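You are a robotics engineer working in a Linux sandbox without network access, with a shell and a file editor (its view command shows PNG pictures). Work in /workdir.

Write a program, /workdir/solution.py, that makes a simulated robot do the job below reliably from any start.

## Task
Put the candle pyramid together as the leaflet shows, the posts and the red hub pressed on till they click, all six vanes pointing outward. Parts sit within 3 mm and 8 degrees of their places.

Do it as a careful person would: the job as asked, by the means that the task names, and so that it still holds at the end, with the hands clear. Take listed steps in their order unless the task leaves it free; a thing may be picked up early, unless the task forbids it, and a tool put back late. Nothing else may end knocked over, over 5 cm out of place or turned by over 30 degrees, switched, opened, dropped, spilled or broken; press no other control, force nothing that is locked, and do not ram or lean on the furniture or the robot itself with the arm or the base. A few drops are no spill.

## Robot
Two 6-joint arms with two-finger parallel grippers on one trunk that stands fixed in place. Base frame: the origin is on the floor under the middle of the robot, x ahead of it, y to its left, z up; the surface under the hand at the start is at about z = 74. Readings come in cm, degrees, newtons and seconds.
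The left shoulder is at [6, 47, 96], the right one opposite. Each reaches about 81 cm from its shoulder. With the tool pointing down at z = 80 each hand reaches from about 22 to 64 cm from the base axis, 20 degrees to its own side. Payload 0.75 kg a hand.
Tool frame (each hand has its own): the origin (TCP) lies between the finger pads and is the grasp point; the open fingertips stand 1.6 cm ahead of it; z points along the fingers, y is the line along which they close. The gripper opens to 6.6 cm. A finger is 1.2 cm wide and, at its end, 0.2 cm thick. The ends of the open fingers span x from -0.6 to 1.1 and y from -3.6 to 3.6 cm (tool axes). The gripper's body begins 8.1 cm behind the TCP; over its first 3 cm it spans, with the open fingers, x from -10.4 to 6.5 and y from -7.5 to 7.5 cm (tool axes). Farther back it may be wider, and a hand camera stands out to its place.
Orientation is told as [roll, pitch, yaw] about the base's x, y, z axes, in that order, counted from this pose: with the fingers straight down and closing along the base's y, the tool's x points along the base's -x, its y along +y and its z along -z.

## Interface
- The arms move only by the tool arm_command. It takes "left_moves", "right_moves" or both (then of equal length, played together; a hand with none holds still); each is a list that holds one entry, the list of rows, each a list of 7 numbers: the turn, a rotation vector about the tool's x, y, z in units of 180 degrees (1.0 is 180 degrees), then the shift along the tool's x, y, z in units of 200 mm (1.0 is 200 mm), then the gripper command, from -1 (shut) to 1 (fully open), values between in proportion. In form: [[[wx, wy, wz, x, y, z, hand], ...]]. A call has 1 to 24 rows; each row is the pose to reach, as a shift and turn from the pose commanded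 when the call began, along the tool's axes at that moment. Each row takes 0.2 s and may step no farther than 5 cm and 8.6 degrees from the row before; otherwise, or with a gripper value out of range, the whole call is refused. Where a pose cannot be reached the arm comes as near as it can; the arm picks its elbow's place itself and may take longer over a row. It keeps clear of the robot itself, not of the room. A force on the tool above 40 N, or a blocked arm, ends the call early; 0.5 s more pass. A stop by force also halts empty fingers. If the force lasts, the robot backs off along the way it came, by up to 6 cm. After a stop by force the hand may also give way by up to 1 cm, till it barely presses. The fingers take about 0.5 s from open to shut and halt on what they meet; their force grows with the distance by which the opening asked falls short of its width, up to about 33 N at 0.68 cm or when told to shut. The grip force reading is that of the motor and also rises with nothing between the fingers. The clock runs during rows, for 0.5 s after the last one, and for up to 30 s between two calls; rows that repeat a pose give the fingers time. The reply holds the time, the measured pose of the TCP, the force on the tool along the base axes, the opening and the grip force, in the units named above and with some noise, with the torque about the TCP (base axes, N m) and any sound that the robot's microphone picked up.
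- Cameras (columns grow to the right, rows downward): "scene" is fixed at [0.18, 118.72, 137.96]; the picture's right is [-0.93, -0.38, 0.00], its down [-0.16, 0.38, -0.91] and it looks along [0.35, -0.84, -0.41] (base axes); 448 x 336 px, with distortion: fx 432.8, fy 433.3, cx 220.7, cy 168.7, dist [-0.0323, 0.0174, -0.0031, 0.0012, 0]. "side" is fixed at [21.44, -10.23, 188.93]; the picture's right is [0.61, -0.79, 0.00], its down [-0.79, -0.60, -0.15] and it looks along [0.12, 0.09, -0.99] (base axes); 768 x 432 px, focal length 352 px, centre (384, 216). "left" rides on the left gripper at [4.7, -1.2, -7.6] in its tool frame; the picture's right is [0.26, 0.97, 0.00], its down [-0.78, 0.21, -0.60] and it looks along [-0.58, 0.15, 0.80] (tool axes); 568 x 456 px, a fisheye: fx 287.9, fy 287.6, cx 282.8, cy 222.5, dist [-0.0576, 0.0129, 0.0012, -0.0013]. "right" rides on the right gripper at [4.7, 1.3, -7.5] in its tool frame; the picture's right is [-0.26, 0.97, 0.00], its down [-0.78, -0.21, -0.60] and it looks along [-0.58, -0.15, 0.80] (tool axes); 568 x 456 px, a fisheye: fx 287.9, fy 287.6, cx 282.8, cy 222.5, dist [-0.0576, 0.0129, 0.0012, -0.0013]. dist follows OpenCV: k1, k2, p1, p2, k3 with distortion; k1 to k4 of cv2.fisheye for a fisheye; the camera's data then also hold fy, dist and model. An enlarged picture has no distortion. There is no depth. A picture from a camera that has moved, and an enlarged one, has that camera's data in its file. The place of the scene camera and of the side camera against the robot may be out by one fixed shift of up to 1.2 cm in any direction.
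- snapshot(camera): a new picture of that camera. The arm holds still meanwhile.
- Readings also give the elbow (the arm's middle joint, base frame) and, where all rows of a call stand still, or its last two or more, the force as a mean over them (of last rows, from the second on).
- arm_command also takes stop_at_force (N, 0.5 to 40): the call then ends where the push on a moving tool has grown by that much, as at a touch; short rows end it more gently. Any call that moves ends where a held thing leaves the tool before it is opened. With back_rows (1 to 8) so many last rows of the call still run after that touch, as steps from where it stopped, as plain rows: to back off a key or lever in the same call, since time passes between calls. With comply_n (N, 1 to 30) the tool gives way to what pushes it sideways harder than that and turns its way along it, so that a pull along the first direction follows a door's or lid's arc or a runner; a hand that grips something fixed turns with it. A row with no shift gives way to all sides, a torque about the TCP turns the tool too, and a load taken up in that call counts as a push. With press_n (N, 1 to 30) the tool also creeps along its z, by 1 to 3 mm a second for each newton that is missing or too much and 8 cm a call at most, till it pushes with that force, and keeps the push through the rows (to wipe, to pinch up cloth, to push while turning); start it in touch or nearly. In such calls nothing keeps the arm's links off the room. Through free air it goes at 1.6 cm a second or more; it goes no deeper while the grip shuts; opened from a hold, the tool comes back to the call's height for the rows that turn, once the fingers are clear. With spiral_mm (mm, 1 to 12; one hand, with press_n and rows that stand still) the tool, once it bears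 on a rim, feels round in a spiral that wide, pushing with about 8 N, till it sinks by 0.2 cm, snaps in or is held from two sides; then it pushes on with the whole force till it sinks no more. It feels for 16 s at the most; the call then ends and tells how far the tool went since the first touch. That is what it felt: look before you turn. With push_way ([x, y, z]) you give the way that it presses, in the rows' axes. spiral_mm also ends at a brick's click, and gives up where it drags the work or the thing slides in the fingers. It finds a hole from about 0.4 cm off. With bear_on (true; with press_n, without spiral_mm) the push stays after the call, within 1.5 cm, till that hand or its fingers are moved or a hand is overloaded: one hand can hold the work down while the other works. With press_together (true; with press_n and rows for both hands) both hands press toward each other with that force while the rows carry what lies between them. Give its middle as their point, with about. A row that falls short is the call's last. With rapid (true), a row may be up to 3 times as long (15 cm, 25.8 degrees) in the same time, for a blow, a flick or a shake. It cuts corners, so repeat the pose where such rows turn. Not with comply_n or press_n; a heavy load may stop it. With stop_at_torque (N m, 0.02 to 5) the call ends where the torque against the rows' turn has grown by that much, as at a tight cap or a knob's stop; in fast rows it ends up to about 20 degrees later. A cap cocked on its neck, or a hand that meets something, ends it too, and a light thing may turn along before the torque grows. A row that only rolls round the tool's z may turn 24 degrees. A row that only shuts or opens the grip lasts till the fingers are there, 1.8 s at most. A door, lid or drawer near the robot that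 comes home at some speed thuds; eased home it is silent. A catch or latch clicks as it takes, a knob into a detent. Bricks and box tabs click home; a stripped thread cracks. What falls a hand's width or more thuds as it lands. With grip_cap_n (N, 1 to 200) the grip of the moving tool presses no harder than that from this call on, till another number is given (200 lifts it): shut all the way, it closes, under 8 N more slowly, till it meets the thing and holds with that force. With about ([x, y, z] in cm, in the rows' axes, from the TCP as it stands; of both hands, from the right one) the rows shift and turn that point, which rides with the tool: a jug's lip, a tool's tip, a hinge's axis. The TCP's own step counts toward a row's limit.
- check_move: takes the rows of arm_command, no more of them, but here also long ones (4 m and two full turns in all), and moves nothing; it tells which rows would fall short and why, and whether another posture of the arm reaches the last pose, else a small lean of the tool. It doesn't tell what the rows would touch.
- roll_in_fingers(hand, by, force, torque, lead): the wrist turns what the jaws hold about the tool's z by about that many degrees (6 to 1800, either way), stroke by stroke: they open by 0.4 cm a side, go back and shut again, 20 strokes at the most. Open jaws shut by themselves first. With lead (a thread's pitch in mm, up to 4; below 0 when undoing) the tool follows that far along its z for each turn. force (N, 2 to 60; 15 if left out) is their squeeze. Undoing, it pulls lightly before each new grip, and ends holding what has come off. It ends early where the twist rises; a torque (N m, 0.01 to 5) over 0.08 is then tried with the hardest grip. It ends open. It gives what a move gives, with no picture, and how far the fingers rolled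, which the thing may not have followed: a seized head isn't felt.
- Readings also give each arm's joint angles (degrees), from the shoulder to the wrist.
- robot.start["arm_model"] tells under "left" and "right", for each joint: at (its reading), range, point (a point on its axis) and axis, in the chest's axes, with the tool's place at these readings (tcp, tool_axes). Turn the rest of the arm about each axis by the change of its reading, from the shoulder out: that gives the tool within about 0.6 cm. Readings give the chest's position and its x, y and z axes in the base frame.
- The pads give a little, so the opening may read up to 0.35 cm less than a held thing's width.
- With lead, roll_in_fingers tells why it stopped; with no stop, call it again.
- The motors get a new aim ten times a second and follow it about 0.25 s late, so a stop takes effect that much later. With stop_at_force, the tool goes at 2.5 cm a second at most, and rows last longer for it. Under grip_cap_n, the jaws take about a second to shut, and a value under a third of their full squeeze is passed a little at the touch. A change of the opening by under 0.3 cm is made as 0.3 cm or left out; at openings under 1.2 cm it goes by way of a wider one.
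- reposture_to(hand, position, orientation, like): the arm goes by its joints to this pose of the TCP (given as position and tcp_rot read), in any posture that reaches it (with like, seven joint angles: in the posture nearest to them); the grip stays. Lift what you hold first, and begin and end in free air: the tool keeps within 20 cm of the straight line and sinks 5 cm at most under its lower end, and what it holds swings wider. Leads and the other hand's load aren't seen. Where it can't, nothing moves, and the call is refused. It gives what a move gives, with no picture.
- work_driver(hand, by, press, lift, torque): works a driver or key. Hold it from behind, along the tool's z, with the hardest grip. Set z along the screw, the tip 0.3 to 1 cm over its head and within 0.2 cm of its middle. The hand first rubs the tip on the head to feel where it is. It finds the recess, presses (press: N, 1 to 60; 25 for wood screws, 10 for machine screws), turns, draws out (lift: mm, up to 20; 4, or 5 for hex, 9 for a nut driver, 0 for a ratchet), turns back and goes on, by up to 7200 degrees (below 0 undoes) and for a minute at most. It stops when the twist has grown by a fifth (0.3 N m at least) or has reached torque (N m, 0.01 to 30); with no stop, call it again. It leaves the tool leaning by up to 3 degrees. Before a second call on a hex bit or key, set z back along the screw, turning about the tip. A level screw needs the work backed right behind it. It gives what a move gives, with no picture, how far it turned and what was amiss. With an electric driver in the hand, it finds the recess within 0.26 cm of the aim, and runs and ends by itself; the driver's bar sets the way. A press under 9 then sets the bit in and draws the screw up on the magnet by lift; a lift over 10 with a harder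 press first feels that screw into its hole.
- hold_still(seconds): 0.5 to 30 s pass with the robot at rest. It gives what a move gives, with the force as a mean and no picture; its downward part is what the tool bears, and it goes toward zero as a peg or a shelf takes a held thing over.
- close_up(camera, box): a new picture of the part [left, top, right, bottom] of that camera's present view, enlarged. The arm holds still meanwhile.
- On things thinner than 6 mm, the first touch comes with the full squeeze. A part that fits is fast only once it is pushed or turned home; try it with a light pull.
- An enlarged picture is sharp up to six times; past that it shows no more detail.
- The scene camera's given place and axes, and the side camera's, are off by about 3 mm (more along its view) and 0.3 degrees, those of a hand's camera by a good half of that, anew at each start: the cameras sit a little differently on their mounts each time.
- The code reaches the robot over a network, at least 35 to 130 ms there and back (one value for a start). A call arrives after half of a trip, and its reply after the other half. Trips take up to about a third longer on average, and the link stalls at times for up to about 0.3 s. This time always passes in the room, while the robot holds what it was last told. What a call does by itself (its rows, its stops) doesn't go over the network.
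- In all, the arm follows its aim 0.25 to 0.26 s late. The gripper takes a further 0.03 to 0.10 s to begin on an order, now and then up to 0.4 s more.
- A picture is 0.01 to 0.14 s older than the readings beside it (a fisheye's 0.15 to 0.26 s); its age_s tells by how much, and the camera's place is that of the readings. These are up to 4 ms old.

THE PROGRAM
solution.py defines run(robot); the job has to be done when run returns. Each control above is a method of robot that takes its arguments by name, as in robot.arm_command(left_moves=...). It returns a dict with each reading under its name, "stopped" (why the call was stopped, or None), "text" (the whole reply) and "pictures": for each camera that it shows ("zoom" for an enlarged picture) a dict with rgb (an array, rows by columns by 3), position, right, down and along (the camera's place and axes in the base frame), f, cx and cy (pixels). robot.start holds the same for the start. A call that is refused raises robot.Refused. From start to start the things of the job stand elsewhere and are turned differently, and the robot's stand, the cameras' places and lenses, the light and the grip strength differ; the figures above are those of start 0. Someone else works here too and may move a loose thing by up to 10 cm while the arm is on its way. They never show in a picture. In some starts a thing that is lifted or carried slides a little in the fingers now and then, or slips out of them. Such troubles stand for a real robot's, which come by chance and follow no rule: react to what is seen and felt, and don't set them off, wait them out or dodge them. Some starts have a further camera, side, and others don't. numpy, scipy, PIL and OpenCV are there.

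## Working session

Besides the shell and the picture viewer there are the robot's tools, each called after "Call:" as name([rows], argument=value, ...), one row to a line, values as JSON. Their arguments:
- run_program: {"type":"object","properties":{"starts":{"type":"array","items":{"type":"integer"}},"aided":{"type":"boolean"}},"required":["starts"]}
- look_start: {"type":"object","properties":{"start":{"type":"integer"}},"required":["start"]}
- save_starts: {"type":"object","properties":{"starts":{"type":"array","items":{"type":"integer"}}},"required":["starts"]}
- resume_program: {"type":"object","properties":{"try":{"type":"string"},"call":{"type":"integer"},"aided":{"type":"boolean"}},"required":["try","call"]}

Start 0 reads:
time_s: 0.0
left_position: [37.75, 30.57, 101.71]
left_tcp_rot: [0.5, 1.0, -0.2]
left_force: [0.0, -0.2, 0.4]
left_ft_torque: [0.0, 0.02, 0.01]
left_opening: 6.6
left_grasp_force: 0.0
left_joint angles: [27.3, 0.9, 0.0, 97.1, 0.1, 83.1, 27.1]
left_elbow: [11.7, 43.99, 125.92]
right_position: [34.88, -3.97, 95.53]
right_tcp_rot: [-1.1, 0.8, 0.3]
right_force: [0.9, 0.7, -0.9]
right_ft_torque: [0.0, -0.03, 0.0]
right_opening: 6.6
right_grasp_force: 0.0
right_joint angles: [56.1, 35.7, 0.0, 56.9, 0.0, 88.7, 55.8]
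right_elbow: [18.39, -28.4, 116.88]
chest position: [0.01, 0.03, 96.0]
chest axes: [[1.0, -0.0002, 0.0], [0.0002, 1.0, 0.0], [0.0, 0.0, 1.0]]
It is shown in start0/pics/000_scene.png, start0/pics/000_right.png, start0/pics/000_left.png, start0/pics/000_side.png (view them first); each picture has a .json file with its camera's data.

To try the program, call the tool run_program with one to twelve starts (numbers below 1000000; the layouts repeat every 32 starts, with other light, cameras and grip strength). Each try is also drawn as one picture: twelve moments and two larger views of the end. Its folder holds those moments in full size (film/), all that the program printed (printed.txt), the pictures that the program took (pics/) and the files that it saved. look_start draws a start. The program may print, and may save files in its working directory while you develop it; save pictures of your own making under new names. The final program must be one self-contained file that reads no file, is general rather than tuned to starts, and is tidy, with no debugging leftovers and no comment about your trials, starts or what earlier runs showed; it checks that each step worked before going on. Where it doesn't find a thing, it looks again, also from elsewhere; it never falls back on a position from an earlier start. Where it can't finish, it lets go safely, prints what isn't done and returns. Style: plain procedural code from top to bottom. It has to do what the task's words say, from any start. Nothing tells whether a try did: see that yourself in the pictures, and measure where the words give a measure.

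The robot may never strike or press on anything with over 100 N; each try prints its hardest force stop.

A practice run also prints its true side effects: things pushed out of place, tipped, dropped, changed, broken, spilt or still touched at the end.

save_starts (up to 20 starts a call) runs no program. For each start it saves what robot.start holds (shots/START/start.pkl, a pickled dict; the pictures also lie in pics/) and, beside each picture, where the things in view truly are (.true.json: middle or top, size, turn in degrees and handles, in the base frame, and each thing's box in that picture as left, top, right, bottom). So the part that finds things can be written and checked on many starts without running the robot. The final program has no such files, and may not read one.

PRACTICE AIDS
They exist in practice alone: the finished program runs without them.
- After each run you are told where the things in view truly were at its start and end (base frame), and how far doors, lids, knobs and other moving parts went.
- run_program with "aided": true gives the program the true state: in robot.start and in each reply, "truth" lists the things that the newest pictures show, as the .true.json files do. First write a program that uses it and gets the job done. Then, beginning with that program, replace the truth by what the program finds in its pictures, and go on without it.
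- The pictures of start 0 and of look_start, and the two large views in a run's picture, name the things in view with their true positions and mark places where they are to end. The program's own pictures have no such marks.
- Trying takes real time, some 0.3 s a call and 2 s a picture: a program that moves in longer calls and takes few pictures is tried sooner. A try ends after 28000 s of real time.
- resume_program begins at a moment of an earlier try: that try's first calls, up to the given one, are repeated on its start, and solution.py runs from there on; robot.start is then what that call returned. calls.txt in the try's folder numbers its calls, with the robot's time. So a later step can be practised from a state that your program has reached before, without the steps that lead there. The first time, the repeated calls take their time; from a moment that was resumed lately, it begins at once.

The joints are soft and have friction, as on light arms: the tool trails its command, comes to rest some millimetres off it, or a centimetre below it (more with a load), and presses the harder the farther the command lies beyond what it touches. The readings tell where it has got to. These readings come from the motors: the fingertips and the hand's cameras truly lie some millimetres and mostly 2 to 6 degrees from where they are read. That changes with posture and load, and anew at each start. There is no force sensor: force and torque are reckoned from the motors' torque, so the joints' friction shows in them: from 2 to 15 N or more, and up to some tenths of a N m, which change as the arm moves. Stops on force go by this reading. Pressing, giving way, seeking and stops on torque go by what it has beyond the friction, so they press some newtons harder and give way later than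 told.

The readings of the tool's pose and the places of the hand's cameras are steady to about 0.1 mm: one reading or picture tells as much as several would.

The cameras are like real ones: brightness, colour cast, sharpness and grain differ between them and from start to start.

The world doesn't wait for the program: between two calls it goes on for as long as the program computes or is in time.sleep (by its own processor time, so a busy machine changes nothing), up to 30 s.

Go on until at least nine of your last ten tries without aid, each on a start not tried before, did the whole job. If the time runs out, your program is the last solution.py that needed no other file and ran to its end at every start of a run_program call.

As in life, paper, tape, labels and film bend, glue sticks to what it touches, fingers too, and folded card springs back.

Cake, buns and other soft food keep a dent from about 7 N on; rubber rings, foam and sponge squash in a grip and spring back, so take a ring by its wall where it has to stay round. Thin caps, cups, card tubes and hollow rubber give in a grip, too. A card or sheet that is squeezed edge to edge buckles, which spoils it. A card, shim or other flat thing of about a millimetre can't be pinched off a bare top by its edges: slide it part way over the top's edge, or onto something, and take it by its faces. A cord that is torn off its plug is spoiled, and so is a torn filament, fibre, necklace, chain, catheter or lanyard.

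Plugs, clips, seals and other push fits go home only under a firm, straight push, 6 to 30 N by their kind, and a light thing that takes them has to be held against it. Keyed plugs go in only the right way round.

```bash
cd /workdir; ls -laR . | head -50; cat start0/pics/*.json; nproc; free -g; python3 -c "import cv2, scipy, numpy, sys; print(cv2.__version__, scipy.__version__, numpy.__version__, sys.version)"
```

```text
.:
total 16
drwxr-xr-x  4 agent agent 4096 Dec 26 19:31 .
drwxr-xr-x 22 root  root  4096 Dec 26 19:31 ..
drwxr-xr-x  2 agent agent 4096 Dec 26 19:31 pics
drwxr-xr-x  3 agent agent 4096 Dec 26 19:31 start0

./pics:
total 8
drwxr-xr-x 2 agent agent 4096 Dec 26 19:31 .
drwxr-xr-x 4 agent agent 4096 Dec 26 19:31 ..

./start0:
total 12
drwxr-xr-x 3 agent agent 4096 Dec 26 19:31 .
drwxr-xr-x 4 agent agent 4096 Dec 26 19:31 ..
drwxr-xr-x 2 agent agent 4096 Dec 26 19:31 pics

./start0/pics:
total 1520
drwxr-xr-x 2 agent agent   4096 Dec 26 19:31 .
drwxr-xr-x 3 agent agent   4096 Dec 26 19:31 ..
-rw-r--r-- 1 agent agent    273 Jan  1  1970 000_left.json
-rw-r--r-- 1 agent agent 386041 Jan  1  1970 000_left.png
-rw-r--r-- 1 agent agent    274 Jan  1  1970 000_right.json
-rw-r--r-- 1 agent agent 322965 Jan  1  1970 000_right.png
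-rw-r--r-- 1 agent agent    272 Jan  1  1970 000_scene.json
-rw-r--r-- 1 agent agent 265381 Jan  1  1970 000_scene.png
-rw-r--r-- 1 agent agent    196 Jan  1  1970 000_side.json
-rw-r--r-- 1 agent agent 551685 Jan  1  1970 000_side.png
{"position": [33.15, 29.24, 109.34], "right": [-0.2538, 0.9672, 0.0117], "down": [0.7868, 0.1994, 0.5841], "along": [0.5627, 0.1574, -0.8116], "f": 287.9, "cx": 282.8, "cy": 222.5, "fy": 287.6, "dist": [-0.0576, 0.0129, 0.0012, -0.0013], "model": "fisheye", "age_s": 0.188}{"position": [30.25, -2.64, 103.03], "right": [0.2501, 0.9679, -0.0234], "down": [0.7846, -0.1884, 0.5907], "along": [0.5674, -0.166, -0.8066], "f": 287.9, "cx": 282.8, "cy": 222.5, "fy": 287.6, "dist": [-0.0576, 0.0129, 0.0012, -0.0013], "model": "fisheye", "age_s": 0.231}{"position": [0.18, 118.72, 137.96], "right": [-0.925, -0.38, 0.0], "down": [-0.1567, 0.3815, -0.911], "along": [0.3462, -0.8427, -0.4124], "f": 432.8, "cx": 220.7, "cy": 168.7, "fy": 433.3, "dist": [-0.0323, 0.0174, -0.0031, 0.0012, 0], "model": "radial", "age_s": 0.023}{"position": [21.44, -10.23, 188.93], "right": [0.6069, -0.7948, 0.0], "down": [-0.7862, -0.6003, -0.1472], "along": [0.117, 0.0893, -0.9891], "f": 351.6, "cx": 384.0, "cy": 216.0, "age_s": 0.046}2
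               total        used        free      shared  buff/cache   available
Mem:               3           0           3           0           0           3
Swap:              0           0           0
4.12.0 1.16.1 2.3.5 3.13.15 (main, Aug  5 2026, 12:25:43) [GCC 15.3.0]
```

View /workdir/start0/pics/000_scene.png

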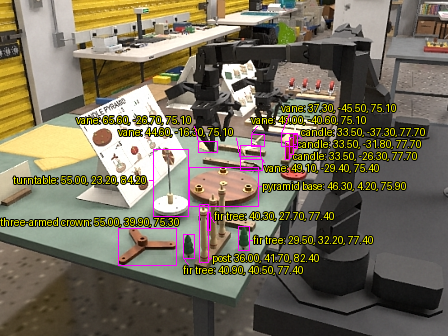

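View /workdir/start0/pics/000_right.png

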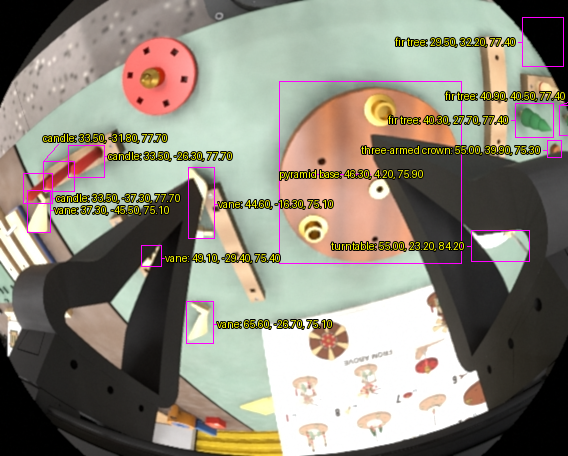

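View /workdir/start0/pics/000_left.png

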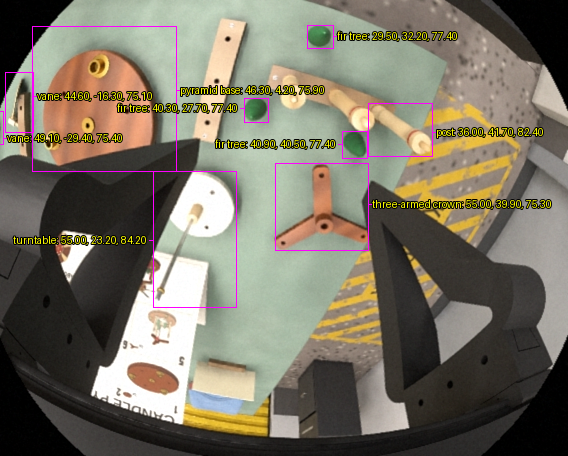

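View /workdir/start0/pics/000_side.png

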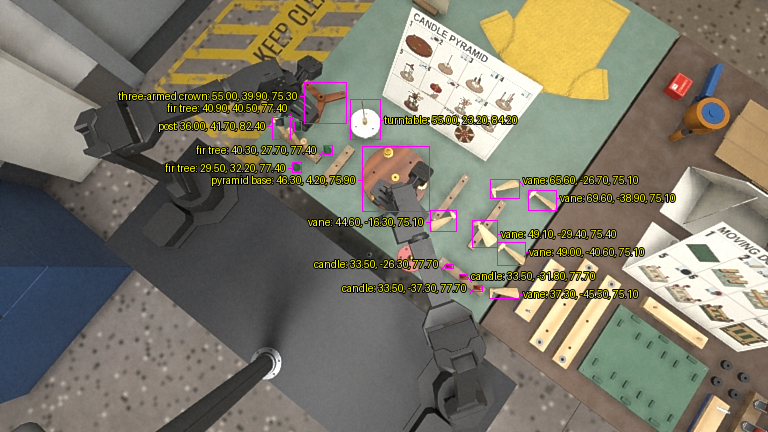

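Call:
save_starts(starts=[0,1,2,3,4,5,6,7,8,9,10,11,12,13,14,15])

```text
shots/0: start.pkl, pics/000_scene.true.json, pics/000_right.true.json, pics/000_left.true.json, pics/000_side.true.json
shots/1: start.pkl, pics/000_scene.true.json, pics/000_right.true.json, pics/000_left.true.json, pics/000_side.true.json
shots/2: start.pkl, pics/000_scene.true.json, pics/000_right.true.json, pics/000_left.true.json, pics/000_side.true.json
shots/3: start.pkl, pics/000_scene.true.json, pics/000_right.true.json, pics/000_left.true.json, pics/000_side.true.json
shots/4: start.pkl, pics/000_scene.true.json, pics/000_right.true.json, pics/000_left.true.json, pics/000_side.true.json
shots/5: start.pkl, pics/000_scene.true.json, pics/000_right.true.json, pics/000_left.true.json, pics/000_side.true.json
shots/6: start.pkl, pics/000_scene.true.json, pics/000_right.true.json, pics/000_left.true.json, pics/000_side.true.json
shots/7: start.pkl, pics/000_scene.true.json, pics/000_right.true.json, pics/000_left.true.json, pics/000_side.true.json
shots/8: start.pkl, pics/000_scene.true.json, pics/000_right.true.json, pics/000_left.true.json, pics/000_side.true.json
shots/9: start.pkl, pics/000_scene.true.json, pics/000_right.true.json, pics/000_left.true.json, pics/000_side.true.json
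shots/10: start.pkl, pics/000_scene.true.json, pics/000_right.true.json, pics/000_left.true.json, pics/000_side.true.json
shots/11: start.pkl, pics/000_scene.true.json, pics/000_right.true.json, pics/000_left.true.json, pics/000_side.true.json
shots/12: start.pkl, pics/000_scene.true.json, pics/000_right.true.json, pics/000_left.true.json, pics/000_side.true.json
shots/13: start.pkl, pics/000_scene.true.json, pics/000_right.true.json, pics/000_left.true.json, pics/000_side.true.json
shots/14: start.pkl, pics/000_scene.true.json, pics/000_right.true.json, pics/000_left.true.json, pics/000_side.true.json
shots/15: start.pkl, pics/000_scene.true.json, pics/000_right.true.json, pics/000_left.true.json, pics/000_side.true.json
```

```bash
cd /workdir; ls -R shots | head -40; cat shots/0/pics/*side.true.json; python3 -c "
import pickle
d=pickle.load(open('shots/0/start.pkl','rb'))
for k,v in d.items():
    if k!='pictures': print(k, ':', v)
for k,v in d['pictures'].items(): print(k,{a:(b if a!='rgb' else b.shape) for a,b in v.items()})
"
```

```text
shots:
0
1
10
11
12
13
14
15
2
3
4
5
6
7
8
9

shots/0:
pics
start.pkl

shots/0/pics:
000_left.json
000_left.png
000_left.true.json
000_right.json
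000_right.png
000_right.true.json
000_scene.json
000_scene.png
000_scene.true.json
000_side.json
000_side.png
000_side.true.json

shots/1:
pics
start.pkl

{"time_s": 0.0, "things": [{"name": "pyramid base", "centre": [46.3, 4.2, 75.9], "size": [22.0, 22.0, 3.9], "yaw": -7.0, "tilt": 0, "foot_top_z": [74.0, 77.9], "box": [362, 146, 429, 211]}, {"name": "turntable", "centre": [55.0, 23.2, 84.2], "size": [10.0, 10.0, 19.7], "yaw": -90.0, "tilt": 0, "foot_top_z": [74.4, 94.1], "box": [350, 99, 380, 139]}, {"name": "fir tree", "centre": [29.5, 32.2, 77.4], "size": [2.7, 2.7, 6.8], "yaw": 118.0, "tilt": 0, "foot_top_z": [74.0, 80.8], "box": [292, 162, 301, 172]}, {"name": "candle", "centre": [33.5, -26.3, 77.7], "size": [1.4, 1.4, 7.3], "yaw": -90.0, "tilt": 0, "foot_top_z": [74.0, 81.3], "box": [445, 264, 453, 268]}, {"name": "fir tree", "centre": [40.9, 40.5, 77.4], "size": [2.7, 2.7, 6.8], "yaw": -98.0, "tilt": 0, "foot_top_z": [74.0, 80.8], "box": [294, 121, 301, 131]}, {"name": "candle", "centre": [33.5, -31.8, 77.7], "size": [1.4, 1.4, 7.3], "yaw": -90.0, "tilt": 0, "foot_top_z": [74.0, 81.3], "box": [459, 274, 467, 279]}, {"name": "fir tree", "centre": [40.3, 27.7, 77.4], "size": [2.7, 2.7, 6.8], "yaw": 133.0, "tilt": 0, "foot_top_z": [74.0, 80.8], "box": [323, 145, 332, 154]}, {"name": "candle", "centre": [33.5, -37.3, 77.7], "size": [1.4, 1.4, 7.3], "yaw": -90.0, "tilt": 0, "foot_top_z": [74.0, 81.3], "box": [473, 285, 482, 291]}, {"name": "three-armed crown", "centre": [55.0, 39.9, 75.3], "size": [13.4, 15.4, 2.6], "yaw": -38.0, "tilt": 0, "foot_top_z": [74.0, 76.6], "box": [304, 82, 346, 123]}, {"name": "vane", "centre": [49.1, -29.4, 75.4], "size": [9.0, 3.7, 3.6], "yaw": -108.0, "tilt": 33, "foot_top_z": [72.6, 78.2], "box": [472, 220, 497, 247]}, {"name": "vane",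 "centre": [44.6, -16.3, 75.1], "size": [9.0, 3.7, 3.6], "yaw": 153.0, "tilt": 78, "foot_top_z": [72.6, 77.7], "box": [430, 210, 456, 231]}, {"name": "vane", "centre": [49.0, -40.6, 75.1], "size": [9.0, 3.7, 3.6], "yaw": -92.0, "tilt": 76, "foot_top_z": [72.5, 77.6], "box": [497, 242, 525, 265]}, {"name": "vane", "centre": [37.3, -45.5, 75.1], "size": [9.0, 3.7, 3.6], "yaw": -57.0, "tilt": 76, "foot_top_z": [72.5, 77.6], "box": [489, 287, 519, 298]}, {"name": "vane", "centre": [65.6, -26.7, 75.1], "size": [9.0, 3.7, 3.6], "yaw": -35.0, "tilt": 76, "foot_top_z": [72.5, 77.6], "box": [490, 179, 519, 198]}, {"name": "vane", "centre": [69.6, -38.9, 75.1], "size": [9.0, 3.7, 3.6], "yaw": -92.0, "tilt": 76, "foot_top_z": [72.5, 77.6], "box": [528, 190, 556, 210]}, {"name": "post", "centre": [36.0, 41.7, 82.4], "size": [1.8, 1.8, 16.1], "yaw": -90.0, "tilt": 0, "foot_top_z": [74.4, 90.5], "box": [272, 117, 290, 139]}]}stopped : None
text : time_s: 0.0
left_position: [37.75, 30.57, 101.71]
left_tcp_rot: [0.5, 1.0, -0.2]
left_force: [0.0, -0.2, 0.4]
left_ft_torque: [0.0, 0.02, 0.01]
left_opening: 6.6
left_grasp_force: 0.0
left_joint angles: [27.3, 0.9, 0.0, 97.1, 0.1, 83.1, 27.1]
left_elbow: [11.7, 43.99, 125.92]
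right_position: [34.88, -3.97, 95.53]
right_tcp_rot: [-1.1, 0.8, 0.3]
right_force: [0.9, 0.7, -0.9]
right_ft_torque: [0.0, -0.03, 0.0]
right_opening: 6.6
right_grasp_force: 0.0
right_joint angles: [56.1, 35.7, 0.0, 56.9, 0.0, 88.7, 55.8]
right_elbow: [18.39, -28.4, 116.88]
chest position: [0.01, 0.03, 96.0]
chest axes: [[1.0, -0.0002, 0.0], [0.0002, 1.0, 0.0], [0.0, 0.0, 1.0]]
time_s : 0.0
left_position : [37.75, 30.57, 101.71]
left_tcp_rot : [0.5, 1.0, -0.2]
left_force : [0.0, -0.2, 0.4]
left_ft_torque : [0.0, 0.02, 0.01]
left_opening : 6.6
left_grasp_force : 0.0
left_joint angles : [27.3, 0.9, 0.0, 97.1, 0.1, 83.1, 27.1]
left_elbow : [11.7, 43.99, 125.92]
right_position : [34.88, -3.97, 95.53]
right_tcp_rot : [-1.1, 0.8, 0.3]
right_force : [0.9, 0.7, -0.9]
right_ft_torque : [0.0, -0.03, 0.0]
right_opening : 6.6
right_grasp_force : 0.0
right_joint angles : [56.1, 35.7, 0.0, 56.9, 0.0, 88.7, 55.8]
right_elbow : [18.39, -28.4, 116.88]
chest position : [0.01, 0.03, 96.0]
chest axes : [[1.0, -0.0002, 0.0], [0.0002, 1.0, 0.0], [0.0, 0.0, 1.0]]
arm_model : {'left': {'at': [27.28, 0.93, 0.0, 97.12, 0.09, 83.11, 27.05], 'range': [[-175.0, 175.0], [-104.0, 70.0], [0.0, 0.0], [2.0, 178.0], [-175.0, 175.0], [-105.0, 126.0], [-175.0, 175.0]], 'point': [[6.0, 47.0, -4.8], [6.0, 47.0, 0.0], [6.0, 47.0, 0.0], [11.73, 44.05, 29.9], [29.33, 34.97, 27.1], [38.13, 30.43, 25.69], [37.93, 30.51, 15.22]], 'axis': [[0.0, 0.0, -1.0], [0.4584, 0.8888, 0.0], [0.0, 0.0, 0.0], [0.4584, 0.8888, 0.0], [-0.88, 0.4538, 0.1402], [0.4582, 0.8889, -0.0016], [0.0188, -0.0079, 0.9998]], 'slides': [False, False, False, False, False, False, False], 'tcp': [37.76, 30.59, 5.72], 'tool_axes': [[-0.9998, 0.0029, 0.018], [0.0031, 1.0, 0.0079], [-0.018, 0.0079, -0.9998]]}, 'right': {'at': [56.13, 35.71, 0.0, 56.95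, 0.02, 88.74, 55.79], 'range': [[-175.0, 175.0], [-104.0, 70.0], [0.0, 0.0], [2.0, 178.0], [-175.0, 175.0], [-105.0, 126.0], [-175.0, 175.0]], 'point': [[6.0, -47.0, -4.81], [6.0, -47.0, 0.0], [6.0, -47.0, 0.0], [18.45, -28.45, 20.88], [29.59, -11.86, 19.96], [35.15, -3.56, 19.49], [35.01, -3.77, 9.02]], 'axis': [[0.0, 0.0, 1.0], [-0.8303, 0.5573, 0.0], [0.0, 0.0, 0.0], [-0.8303, 0.5573, 0.0], [0.5567, 0.8294, -0.0464], [-0.8303, 0.5573, 0.0003], [-0.0138, -0.0201, -0.9997]], 'slides': [False, False, False, False, False, False, False], 'tcp': [34.89, -3.96, -0.48], 'tool_axes': [[-0.9999, -0.005, 0.0131], [-0.0053, 0.9998, -0.02], [-0.013, -0.0201, -0.9997]]}}
scene {'position': array([  0.18, 118.72, 137.96]), 'right': array([-0.925, -0.38 ,  0.   ]), 'down': array([-0.1567,  0.3815, -0.911 ]), 'along': array([ 0.3462, -0.8427, -0.4124]), 'f': 432.8, 'cx': 220.7, 'cy': 168.7, 'fy': 433.3, 'dist': array([-0.0323,  0.0174, -0.0031,  0.0012,  0.    ]), 'model': 'radial', 'age_s': 0.023, 'rgb': (336, 448, 3)}
right {'position': array([ 30.25,  -2.64, 103.03]), 'right': array([ 0.2501,  0.9679, -0.0234]), 'down': array([ 0.7846, -0.1884,  0.5907]), 'along': array([ 0.5674, -0.166 , -0.8066]), 'f': 287.9, 'cx': 282.8, 'cy': 222.5, 'fy': 287.6, 'dist': array([-0.0576,  0.0129,  0.0012, -0.0013]), 'model': 'fisheye', 'age_s': 0.231, 'rgb': (456, 568, 3)}
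left {'position': array([ 33.15,  29.24, 109.34]), 'right': array([-0.2538,  0.9672,  0.0117]), 'down': array([0.7868, 0.1994, 0.5841]), 'along': array([ 0.5627,  0.1574, -0.8116]), 'f': 287.9, 'cx': 282.8, 'cy': 222.5, 'fy': 287.6, 'dist': array([-0.0576,  0.0129,  0.0012, -0.0013]), 'model': 'fisheye', 'age_s': 0.188, 'rgb': (456, 568, 3)}
side {'position': array([ 21.44, -10.23, 188.93]), 'right': array([ 0.6069, -0.7948,  0.    ]), 'down': array([-0.7862, -0.6003, -0.1472]), 'along': array([ 0.117 ,  0.0893, -0.9891]), 'f': 351.6, 'cx': 384.0, 'cy': 216.0, 'age_s': 0.046, 'rgb': (432, 768, 3)}
```

```bash
cd /workdir; mkdir -p v; cat > v/m1.py <<'E'
import pickle, numpy as np, cv2
from PIL import Image
ims=[]
for s in range(16):
    d=pickle.load(open(f'shots/{s}/start.pkl','rb'))
    print(s, list(d['pictures']), d['left_position'], d['right_position'], d['pictures']['scene']['position'], d['pictures']['scene']['rgb'].shape, d['pictures']['left']['rgb'].shape, d['pictures']['left']['f'], d['pictures'].get('side',{}).get('position'))
    ims.append(cv2.resize(d['pictures']['scene']['rgb'],(448,336)))
g=np.vstack([np.hstack(ims[i*4:i*4+4]) for i in range(4)])
Image.fromarray(g).save('v/scenes.png')
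E
python3 v/m1.py; cat > solution.py <<'E'
def run(robot):
    r = robot.close_up(camera="side", box=[375,0,555,170])
    print(r["text"])
    r = robot.close_up(camera="scene", box=[60,80,200,215])
    r = robot.close_up(camera="scene", box=[100,120,320,290])
    r = robot.close_up(camera="right", box=[260,280,500,456])
    r = robot.close_up(camera="left", box=[170,0,450,260])
    r = robot.close_up(camera="right", box=[100,20,220,130])
    r = robot.close_up(camera="side", box=[420,160,580,310])
    print({k:(v if k!='rgb' else v.shape) for k,v in r["pictures"]["zoom"].items()})
E
```

```text
0 ['scene', 'right', 'left', 'side'] [37.75, 30.57, 101.71] [34.88, -3.97, 95.53] [  0.18 118.72 137.96] (336, 448, 3) (456, 568, 3) 287.9 [ 21.44 -10.23 188.93]
1 ['scene', 'right', 'left', 'side'] [34.91, 23.04, 100.74] [28.26, -5.39, 95.6] [ 11.54  91.02 119.7 ] (336, 448, 3) (456, 568, 3) 287.9 [ 16.65  -4.75 187.04]
2 ['scene', 'right', 'left', 'side'] [39.29, 30.43, 99.23] [27.64, -8.07, 95.78] [  33.81 -129.83  142.1 ] (336, 448, 3) (456, 568, 3) 287.9 [ 12.49 -19.3  184.31]
3 ['scene', 'right', 'left', 'side'] [28.19, 6.49, 105.33] [35.0, -22.84, 101.74] [  3.55 -96.37 115.28] (336, 448, 3) (456, 568, 3) 287.9 [ 54.93  -2.35 188.02]
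4 ['scene', 'right', 'left', 'side'] [35.64, 21.92, 106.91] [33.57, -10.9, 104.44] [-32.8   52.6  125.83] (336, 448, 3) (456, 568, 3) 287.9 [ 21.28 -39.15 183.06]
5 ['scene', 'right', 'left', 'side'] [38.54, 28.49, 104.81] [33.39, -11.41, 100.87] [  7.21 -93.21 109.54] (336, 448, 3) (456, 568, 3) 287.9 [ 16.46 -23.9  189.47]
6 ['scene', 'right', 'left', 'side'] [30.68, 17.81, 105.86] [33.19, -11.8, 97.74] [ 33.65  83.38 123.38] (336, 448, 3) (456, 568, 3) 287.9 [ 69.68 -10.81 184.26]
7 ['scene', 'right', 'left', 'side'] [34.17, 24.09, 100.38] [34.28, -7.94, 99.68] [ 28.   -92.23 118.12] (336, 448, 3) (456, 568, 3) 287.9 [ 56.11 -27.43 184.82]
8 ['scene', 'right', 'left', 'side'] [32.2, 14.59, 100.99] [33.03, -12.27, 101.77] [  2.21 -90.08 123.77] (336, 448, 3) (456, 568, 3) 287.9 [ 19.51 -19.52 185.38]
9 ['scene', 'right', 'left', 'side'] [42.39, 30.19, 101.01] [34.82, -4.34, 99.29] [ 10.4  -89.92 119.39] (336, 448, 3) (456, 568, 3) 287.9 [ 28.71 -36.44 184.33]
10 ['scene', 'right', 'left', 'side'] [35.41, 22.23, 101.59] [43.08, -74.83, 95.04] [  4.37  83.09 120.58] (336, 448, 3) (456, 568, 3) 287.9 [ 55.62  -0.43 199.25]
11 ['scene', 'right', 'left', 'side'] [43.81, 29.62, 98.29] [27.66, -8.12, 104.3] [ 18.93  85.96 111.92] (336, 448, 3) (456, 568, 3) 287.9 [  7.84 -29.17 185.63]
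12 ['scene', 'right', 'left', 'side'] [34.23, 24.05, 101.74] [27.93, -7.13, 107.02] [ 22.05 -85.63 130.77] (336, 448, 3) (456, 568, 3) 287.9 [ 54.42  17.02 188.17]
13 ['scene', 'right', 'left', 'side'] [30.17, 18.62, 108.33] [33.31, -11.37, 99.17] [ -3.07 119.04 136.13] (336, 448, 3) (456, 568, 3) 287.9 [ 14.66 -26.93 190.26]
14 ['scene', 'right', 'left', 'side'] [34.24, 32.92, 106.22] [28.29, -5.41, 95.65] [ -3.41  84.47 125.71] (336, 448, 3) (456, 568, 3) 287.9 [ 14.24 -24.84 188.2 ]
15 ['scene', 'right', 'left', 'side'] [38.86, 25.61, 102.22] [33.37, -11.39, 103.55] [-28.18  98.75 137.67] (336, 448, 3) (456, 568, 3) 287.9 [ 33.63  -7.22 189.68]
```

Call:
run_program(starts=[0], aided=true)

```text
start 0: the program ran to its end; ended at 1 s after 7 calls; force stops 0; side effects: none; picture: runs/002_start0/film.png
truly, at the start (base frame, cm): pyramid base middle [46.3, 4.2, 75.9], turned -7.0 degrees; turntable middle [55.0, 23.2, 84.2], turned -90.0 degrees; fir tree middle [29.5, 32.2, 77.4], turned 118.0 degrees; candle middle [33.5, -26.3, 77.7], turned -90.0 degrees; fir tree middle [40.9, 40.5, 77.4], turned -98.0 degrees; candle middle [33.5, -31.8, 77.7], turned -90.0 degrees; fir tree middle [40.3, 27.7, 77.4], turned 133.0 degrees; candle middle [33.5, -37.3, 77.7], turned -90.0 degrees; three-armed crown middle [55.0, 39.9, 75.3], turned -38.0 degrees; vane middle [49.1, -29.4, 75.4], turned -108.0 degrees; vane middle [44.6, -16.3, 75.1], turned 153.0 degrees; vane middle [49.0, -40.6, 75.1], turned -92.0 degrees; vane middle [37.3, -45.5, 75.1], turned -57.0 degrees; vane middle [65.6, -26.7, 75.1], turned -35.0 degrees; vane middle [69.6, -38.9, 75.1], turned -92.0 degrees; post middle [36.0, 41.7, 82.4], turned -90.0 degrees
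truly, at the end (base frame, cm): pyramid base middle [46.3, 4.2, 75.9], turned -7.0 degrees; turntable middle [55.0, 23.2, 84.2], turned -90.0 degrees; fir tree middle [29.5, 32.2, 77.4], turned 118.0 degrees; candle middle [33.5, -26.3, 77.7], turned -90.0 degrees; fir tree middle [40.9, 40.5, 77.4], turned -98.0 degrees; candle middle [33.5, -31.8, 77.7], turned -90.0 degrees; fir tree middle [40.3, 27.7, 77.4], turned 133.0 degrees; candle middle [33.5, -37.3, 77.7], turned -90.0 degrees; three-armed crown middle [55.0, 39.9, 75.3], turned -38.0 degrees; vane middle [49.1, -29.4, 75.4], turned -108.0 degrees; vane middle [44.6, -16.3, 75.1], turned 153.0 degrees; vane middle [49.0, -40.6, 75.1], turned -92.0 degrees; vane middle [37.3, -45.5, 75.1], turned -57.0 degrees; vane middle [65.6, -26.7, 75.1], turned -35.0 degrees; vane middle [69.6, -38.9, 75.1], turned -92.0 degrees; post middle [36.0, 41.7, 82.4], turned -90.0 degrees
2.54 times; it has an f, cx and cy of its own
{'position': array([ 21.44, -10.23, 188.93]), 'right': array([ 0.6069, -0.7948,  0.    ]), 'down': array([-0.7862, -0.6003, -0.1472]), 'along': array([ 0.117 ,  0.0893, -0.9891]), 'f': 1012.5, 'cx': 49.9, 'cy': 161.3, 'age_s': 0.026, 'rgb': (432, 768, 3)}
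```

View /workdir/v/scenes.png

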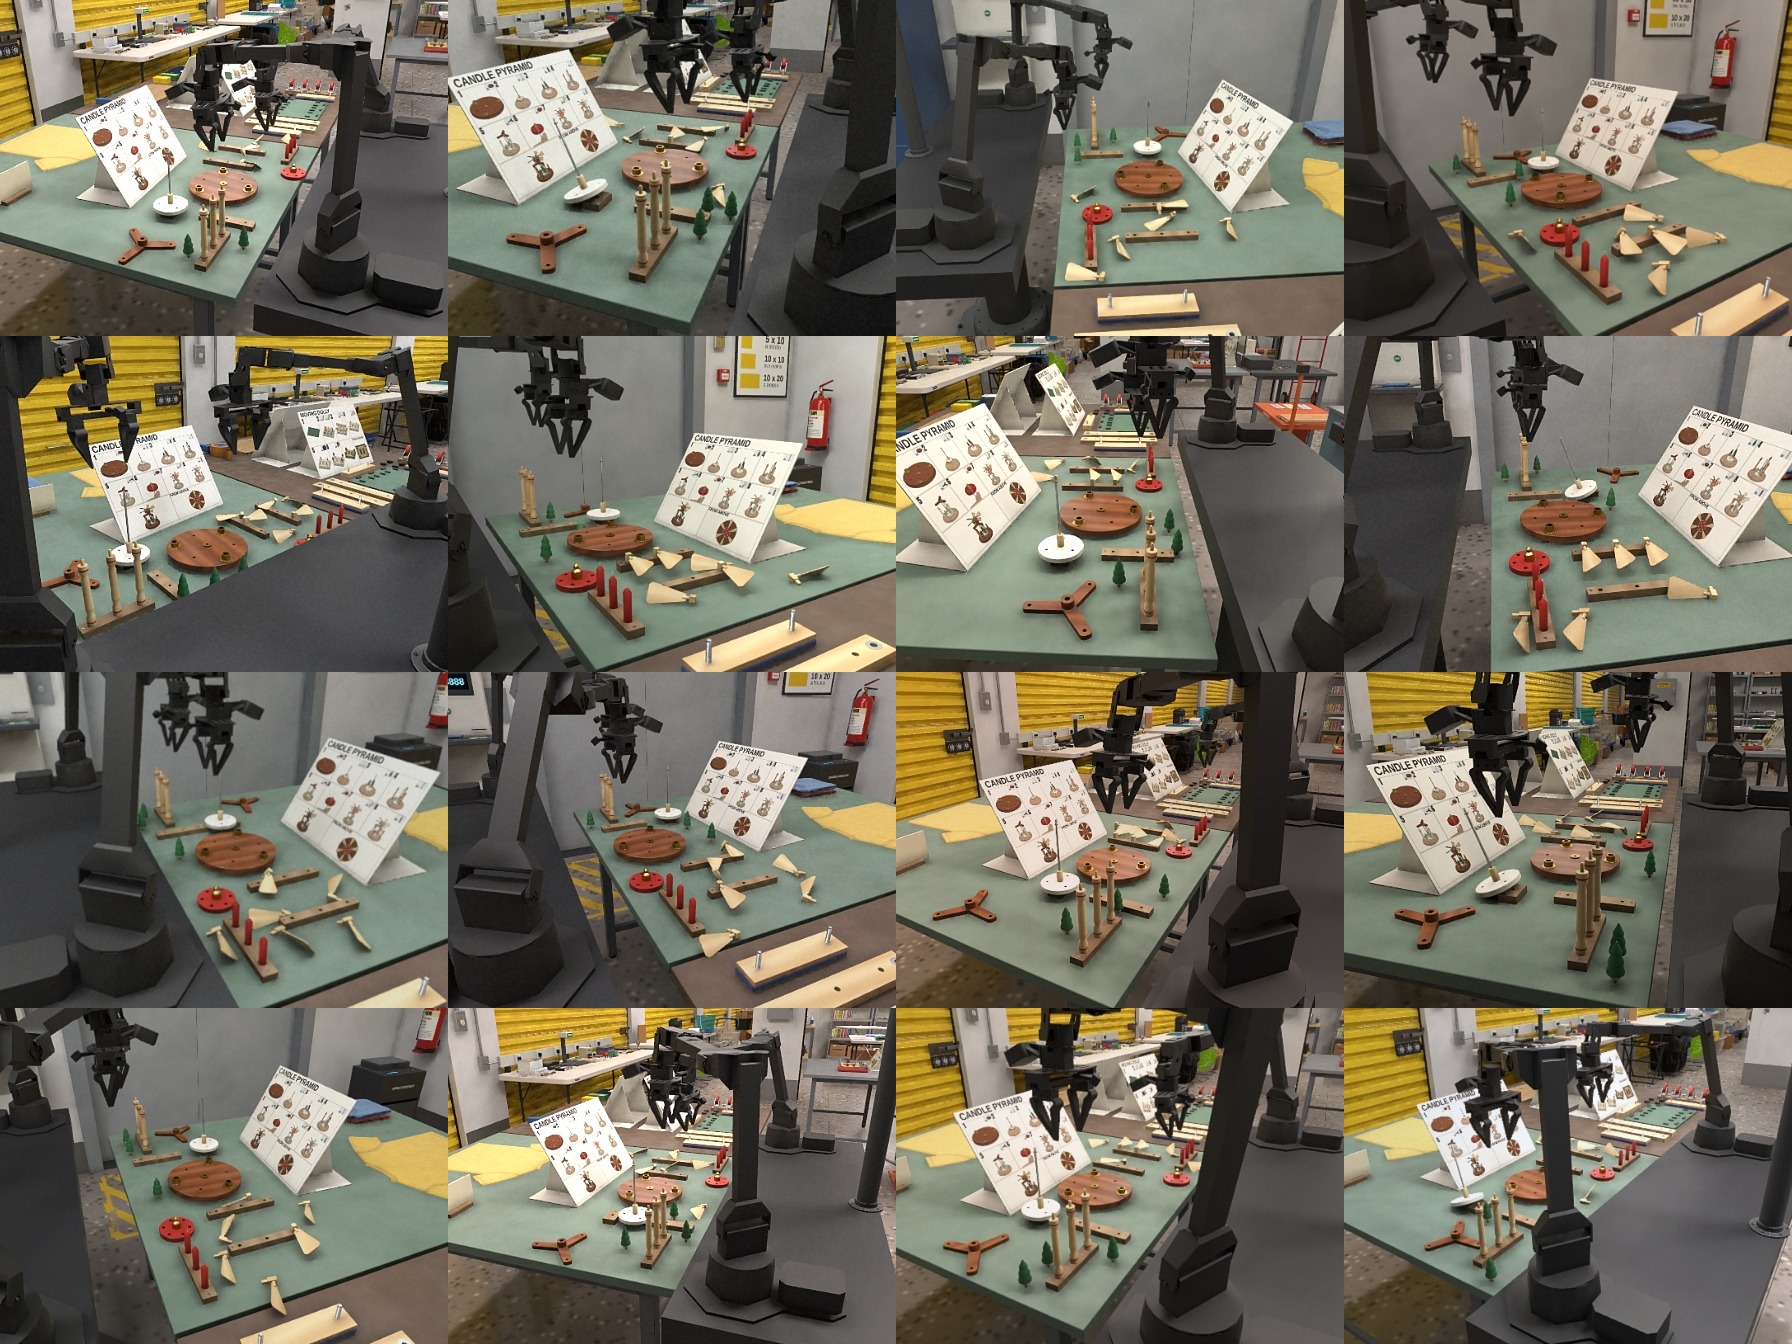

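```bash
cd /workdir; ls -R runs/002_start0 | head -50; cat runs/002_start0/calls.txt
```

```text
runs/002_start0:
calls.txt
film
film.png
pics
printed.txt
solution.py

runs/002_start0/film:
00_0s.png
01_0s.png
02_0s.png
03_0s.png
04_0s.png
05_0s.png
06_1s.png
07_1s.png
08_1s.png
09_1s.png
10_1s.png
11_1s.png

runs/002_start0/pics:
000_left.json
000_left.png
000_right.json
000_right.png
000_scene.json
000_scene.png
000_side.json
000_side.png
001_zoom.json
001_zoom.png
002_zoom.json
002_zoom.png
003_zoom.json
003_zoom.png
004_zoom.json
004_zoom.png
005_zoom.json
005_zoom.png
006_zoom.json
006_zoom.png
007_zoom.json
007_zoom.png
1 0.1 s close_up
2 0.2 s close_up
3 0.3 s close_up
4 0.4 s close_up
5 0.5 s close_up
6 0.6 s close_up
7 0.8 s close_up
```

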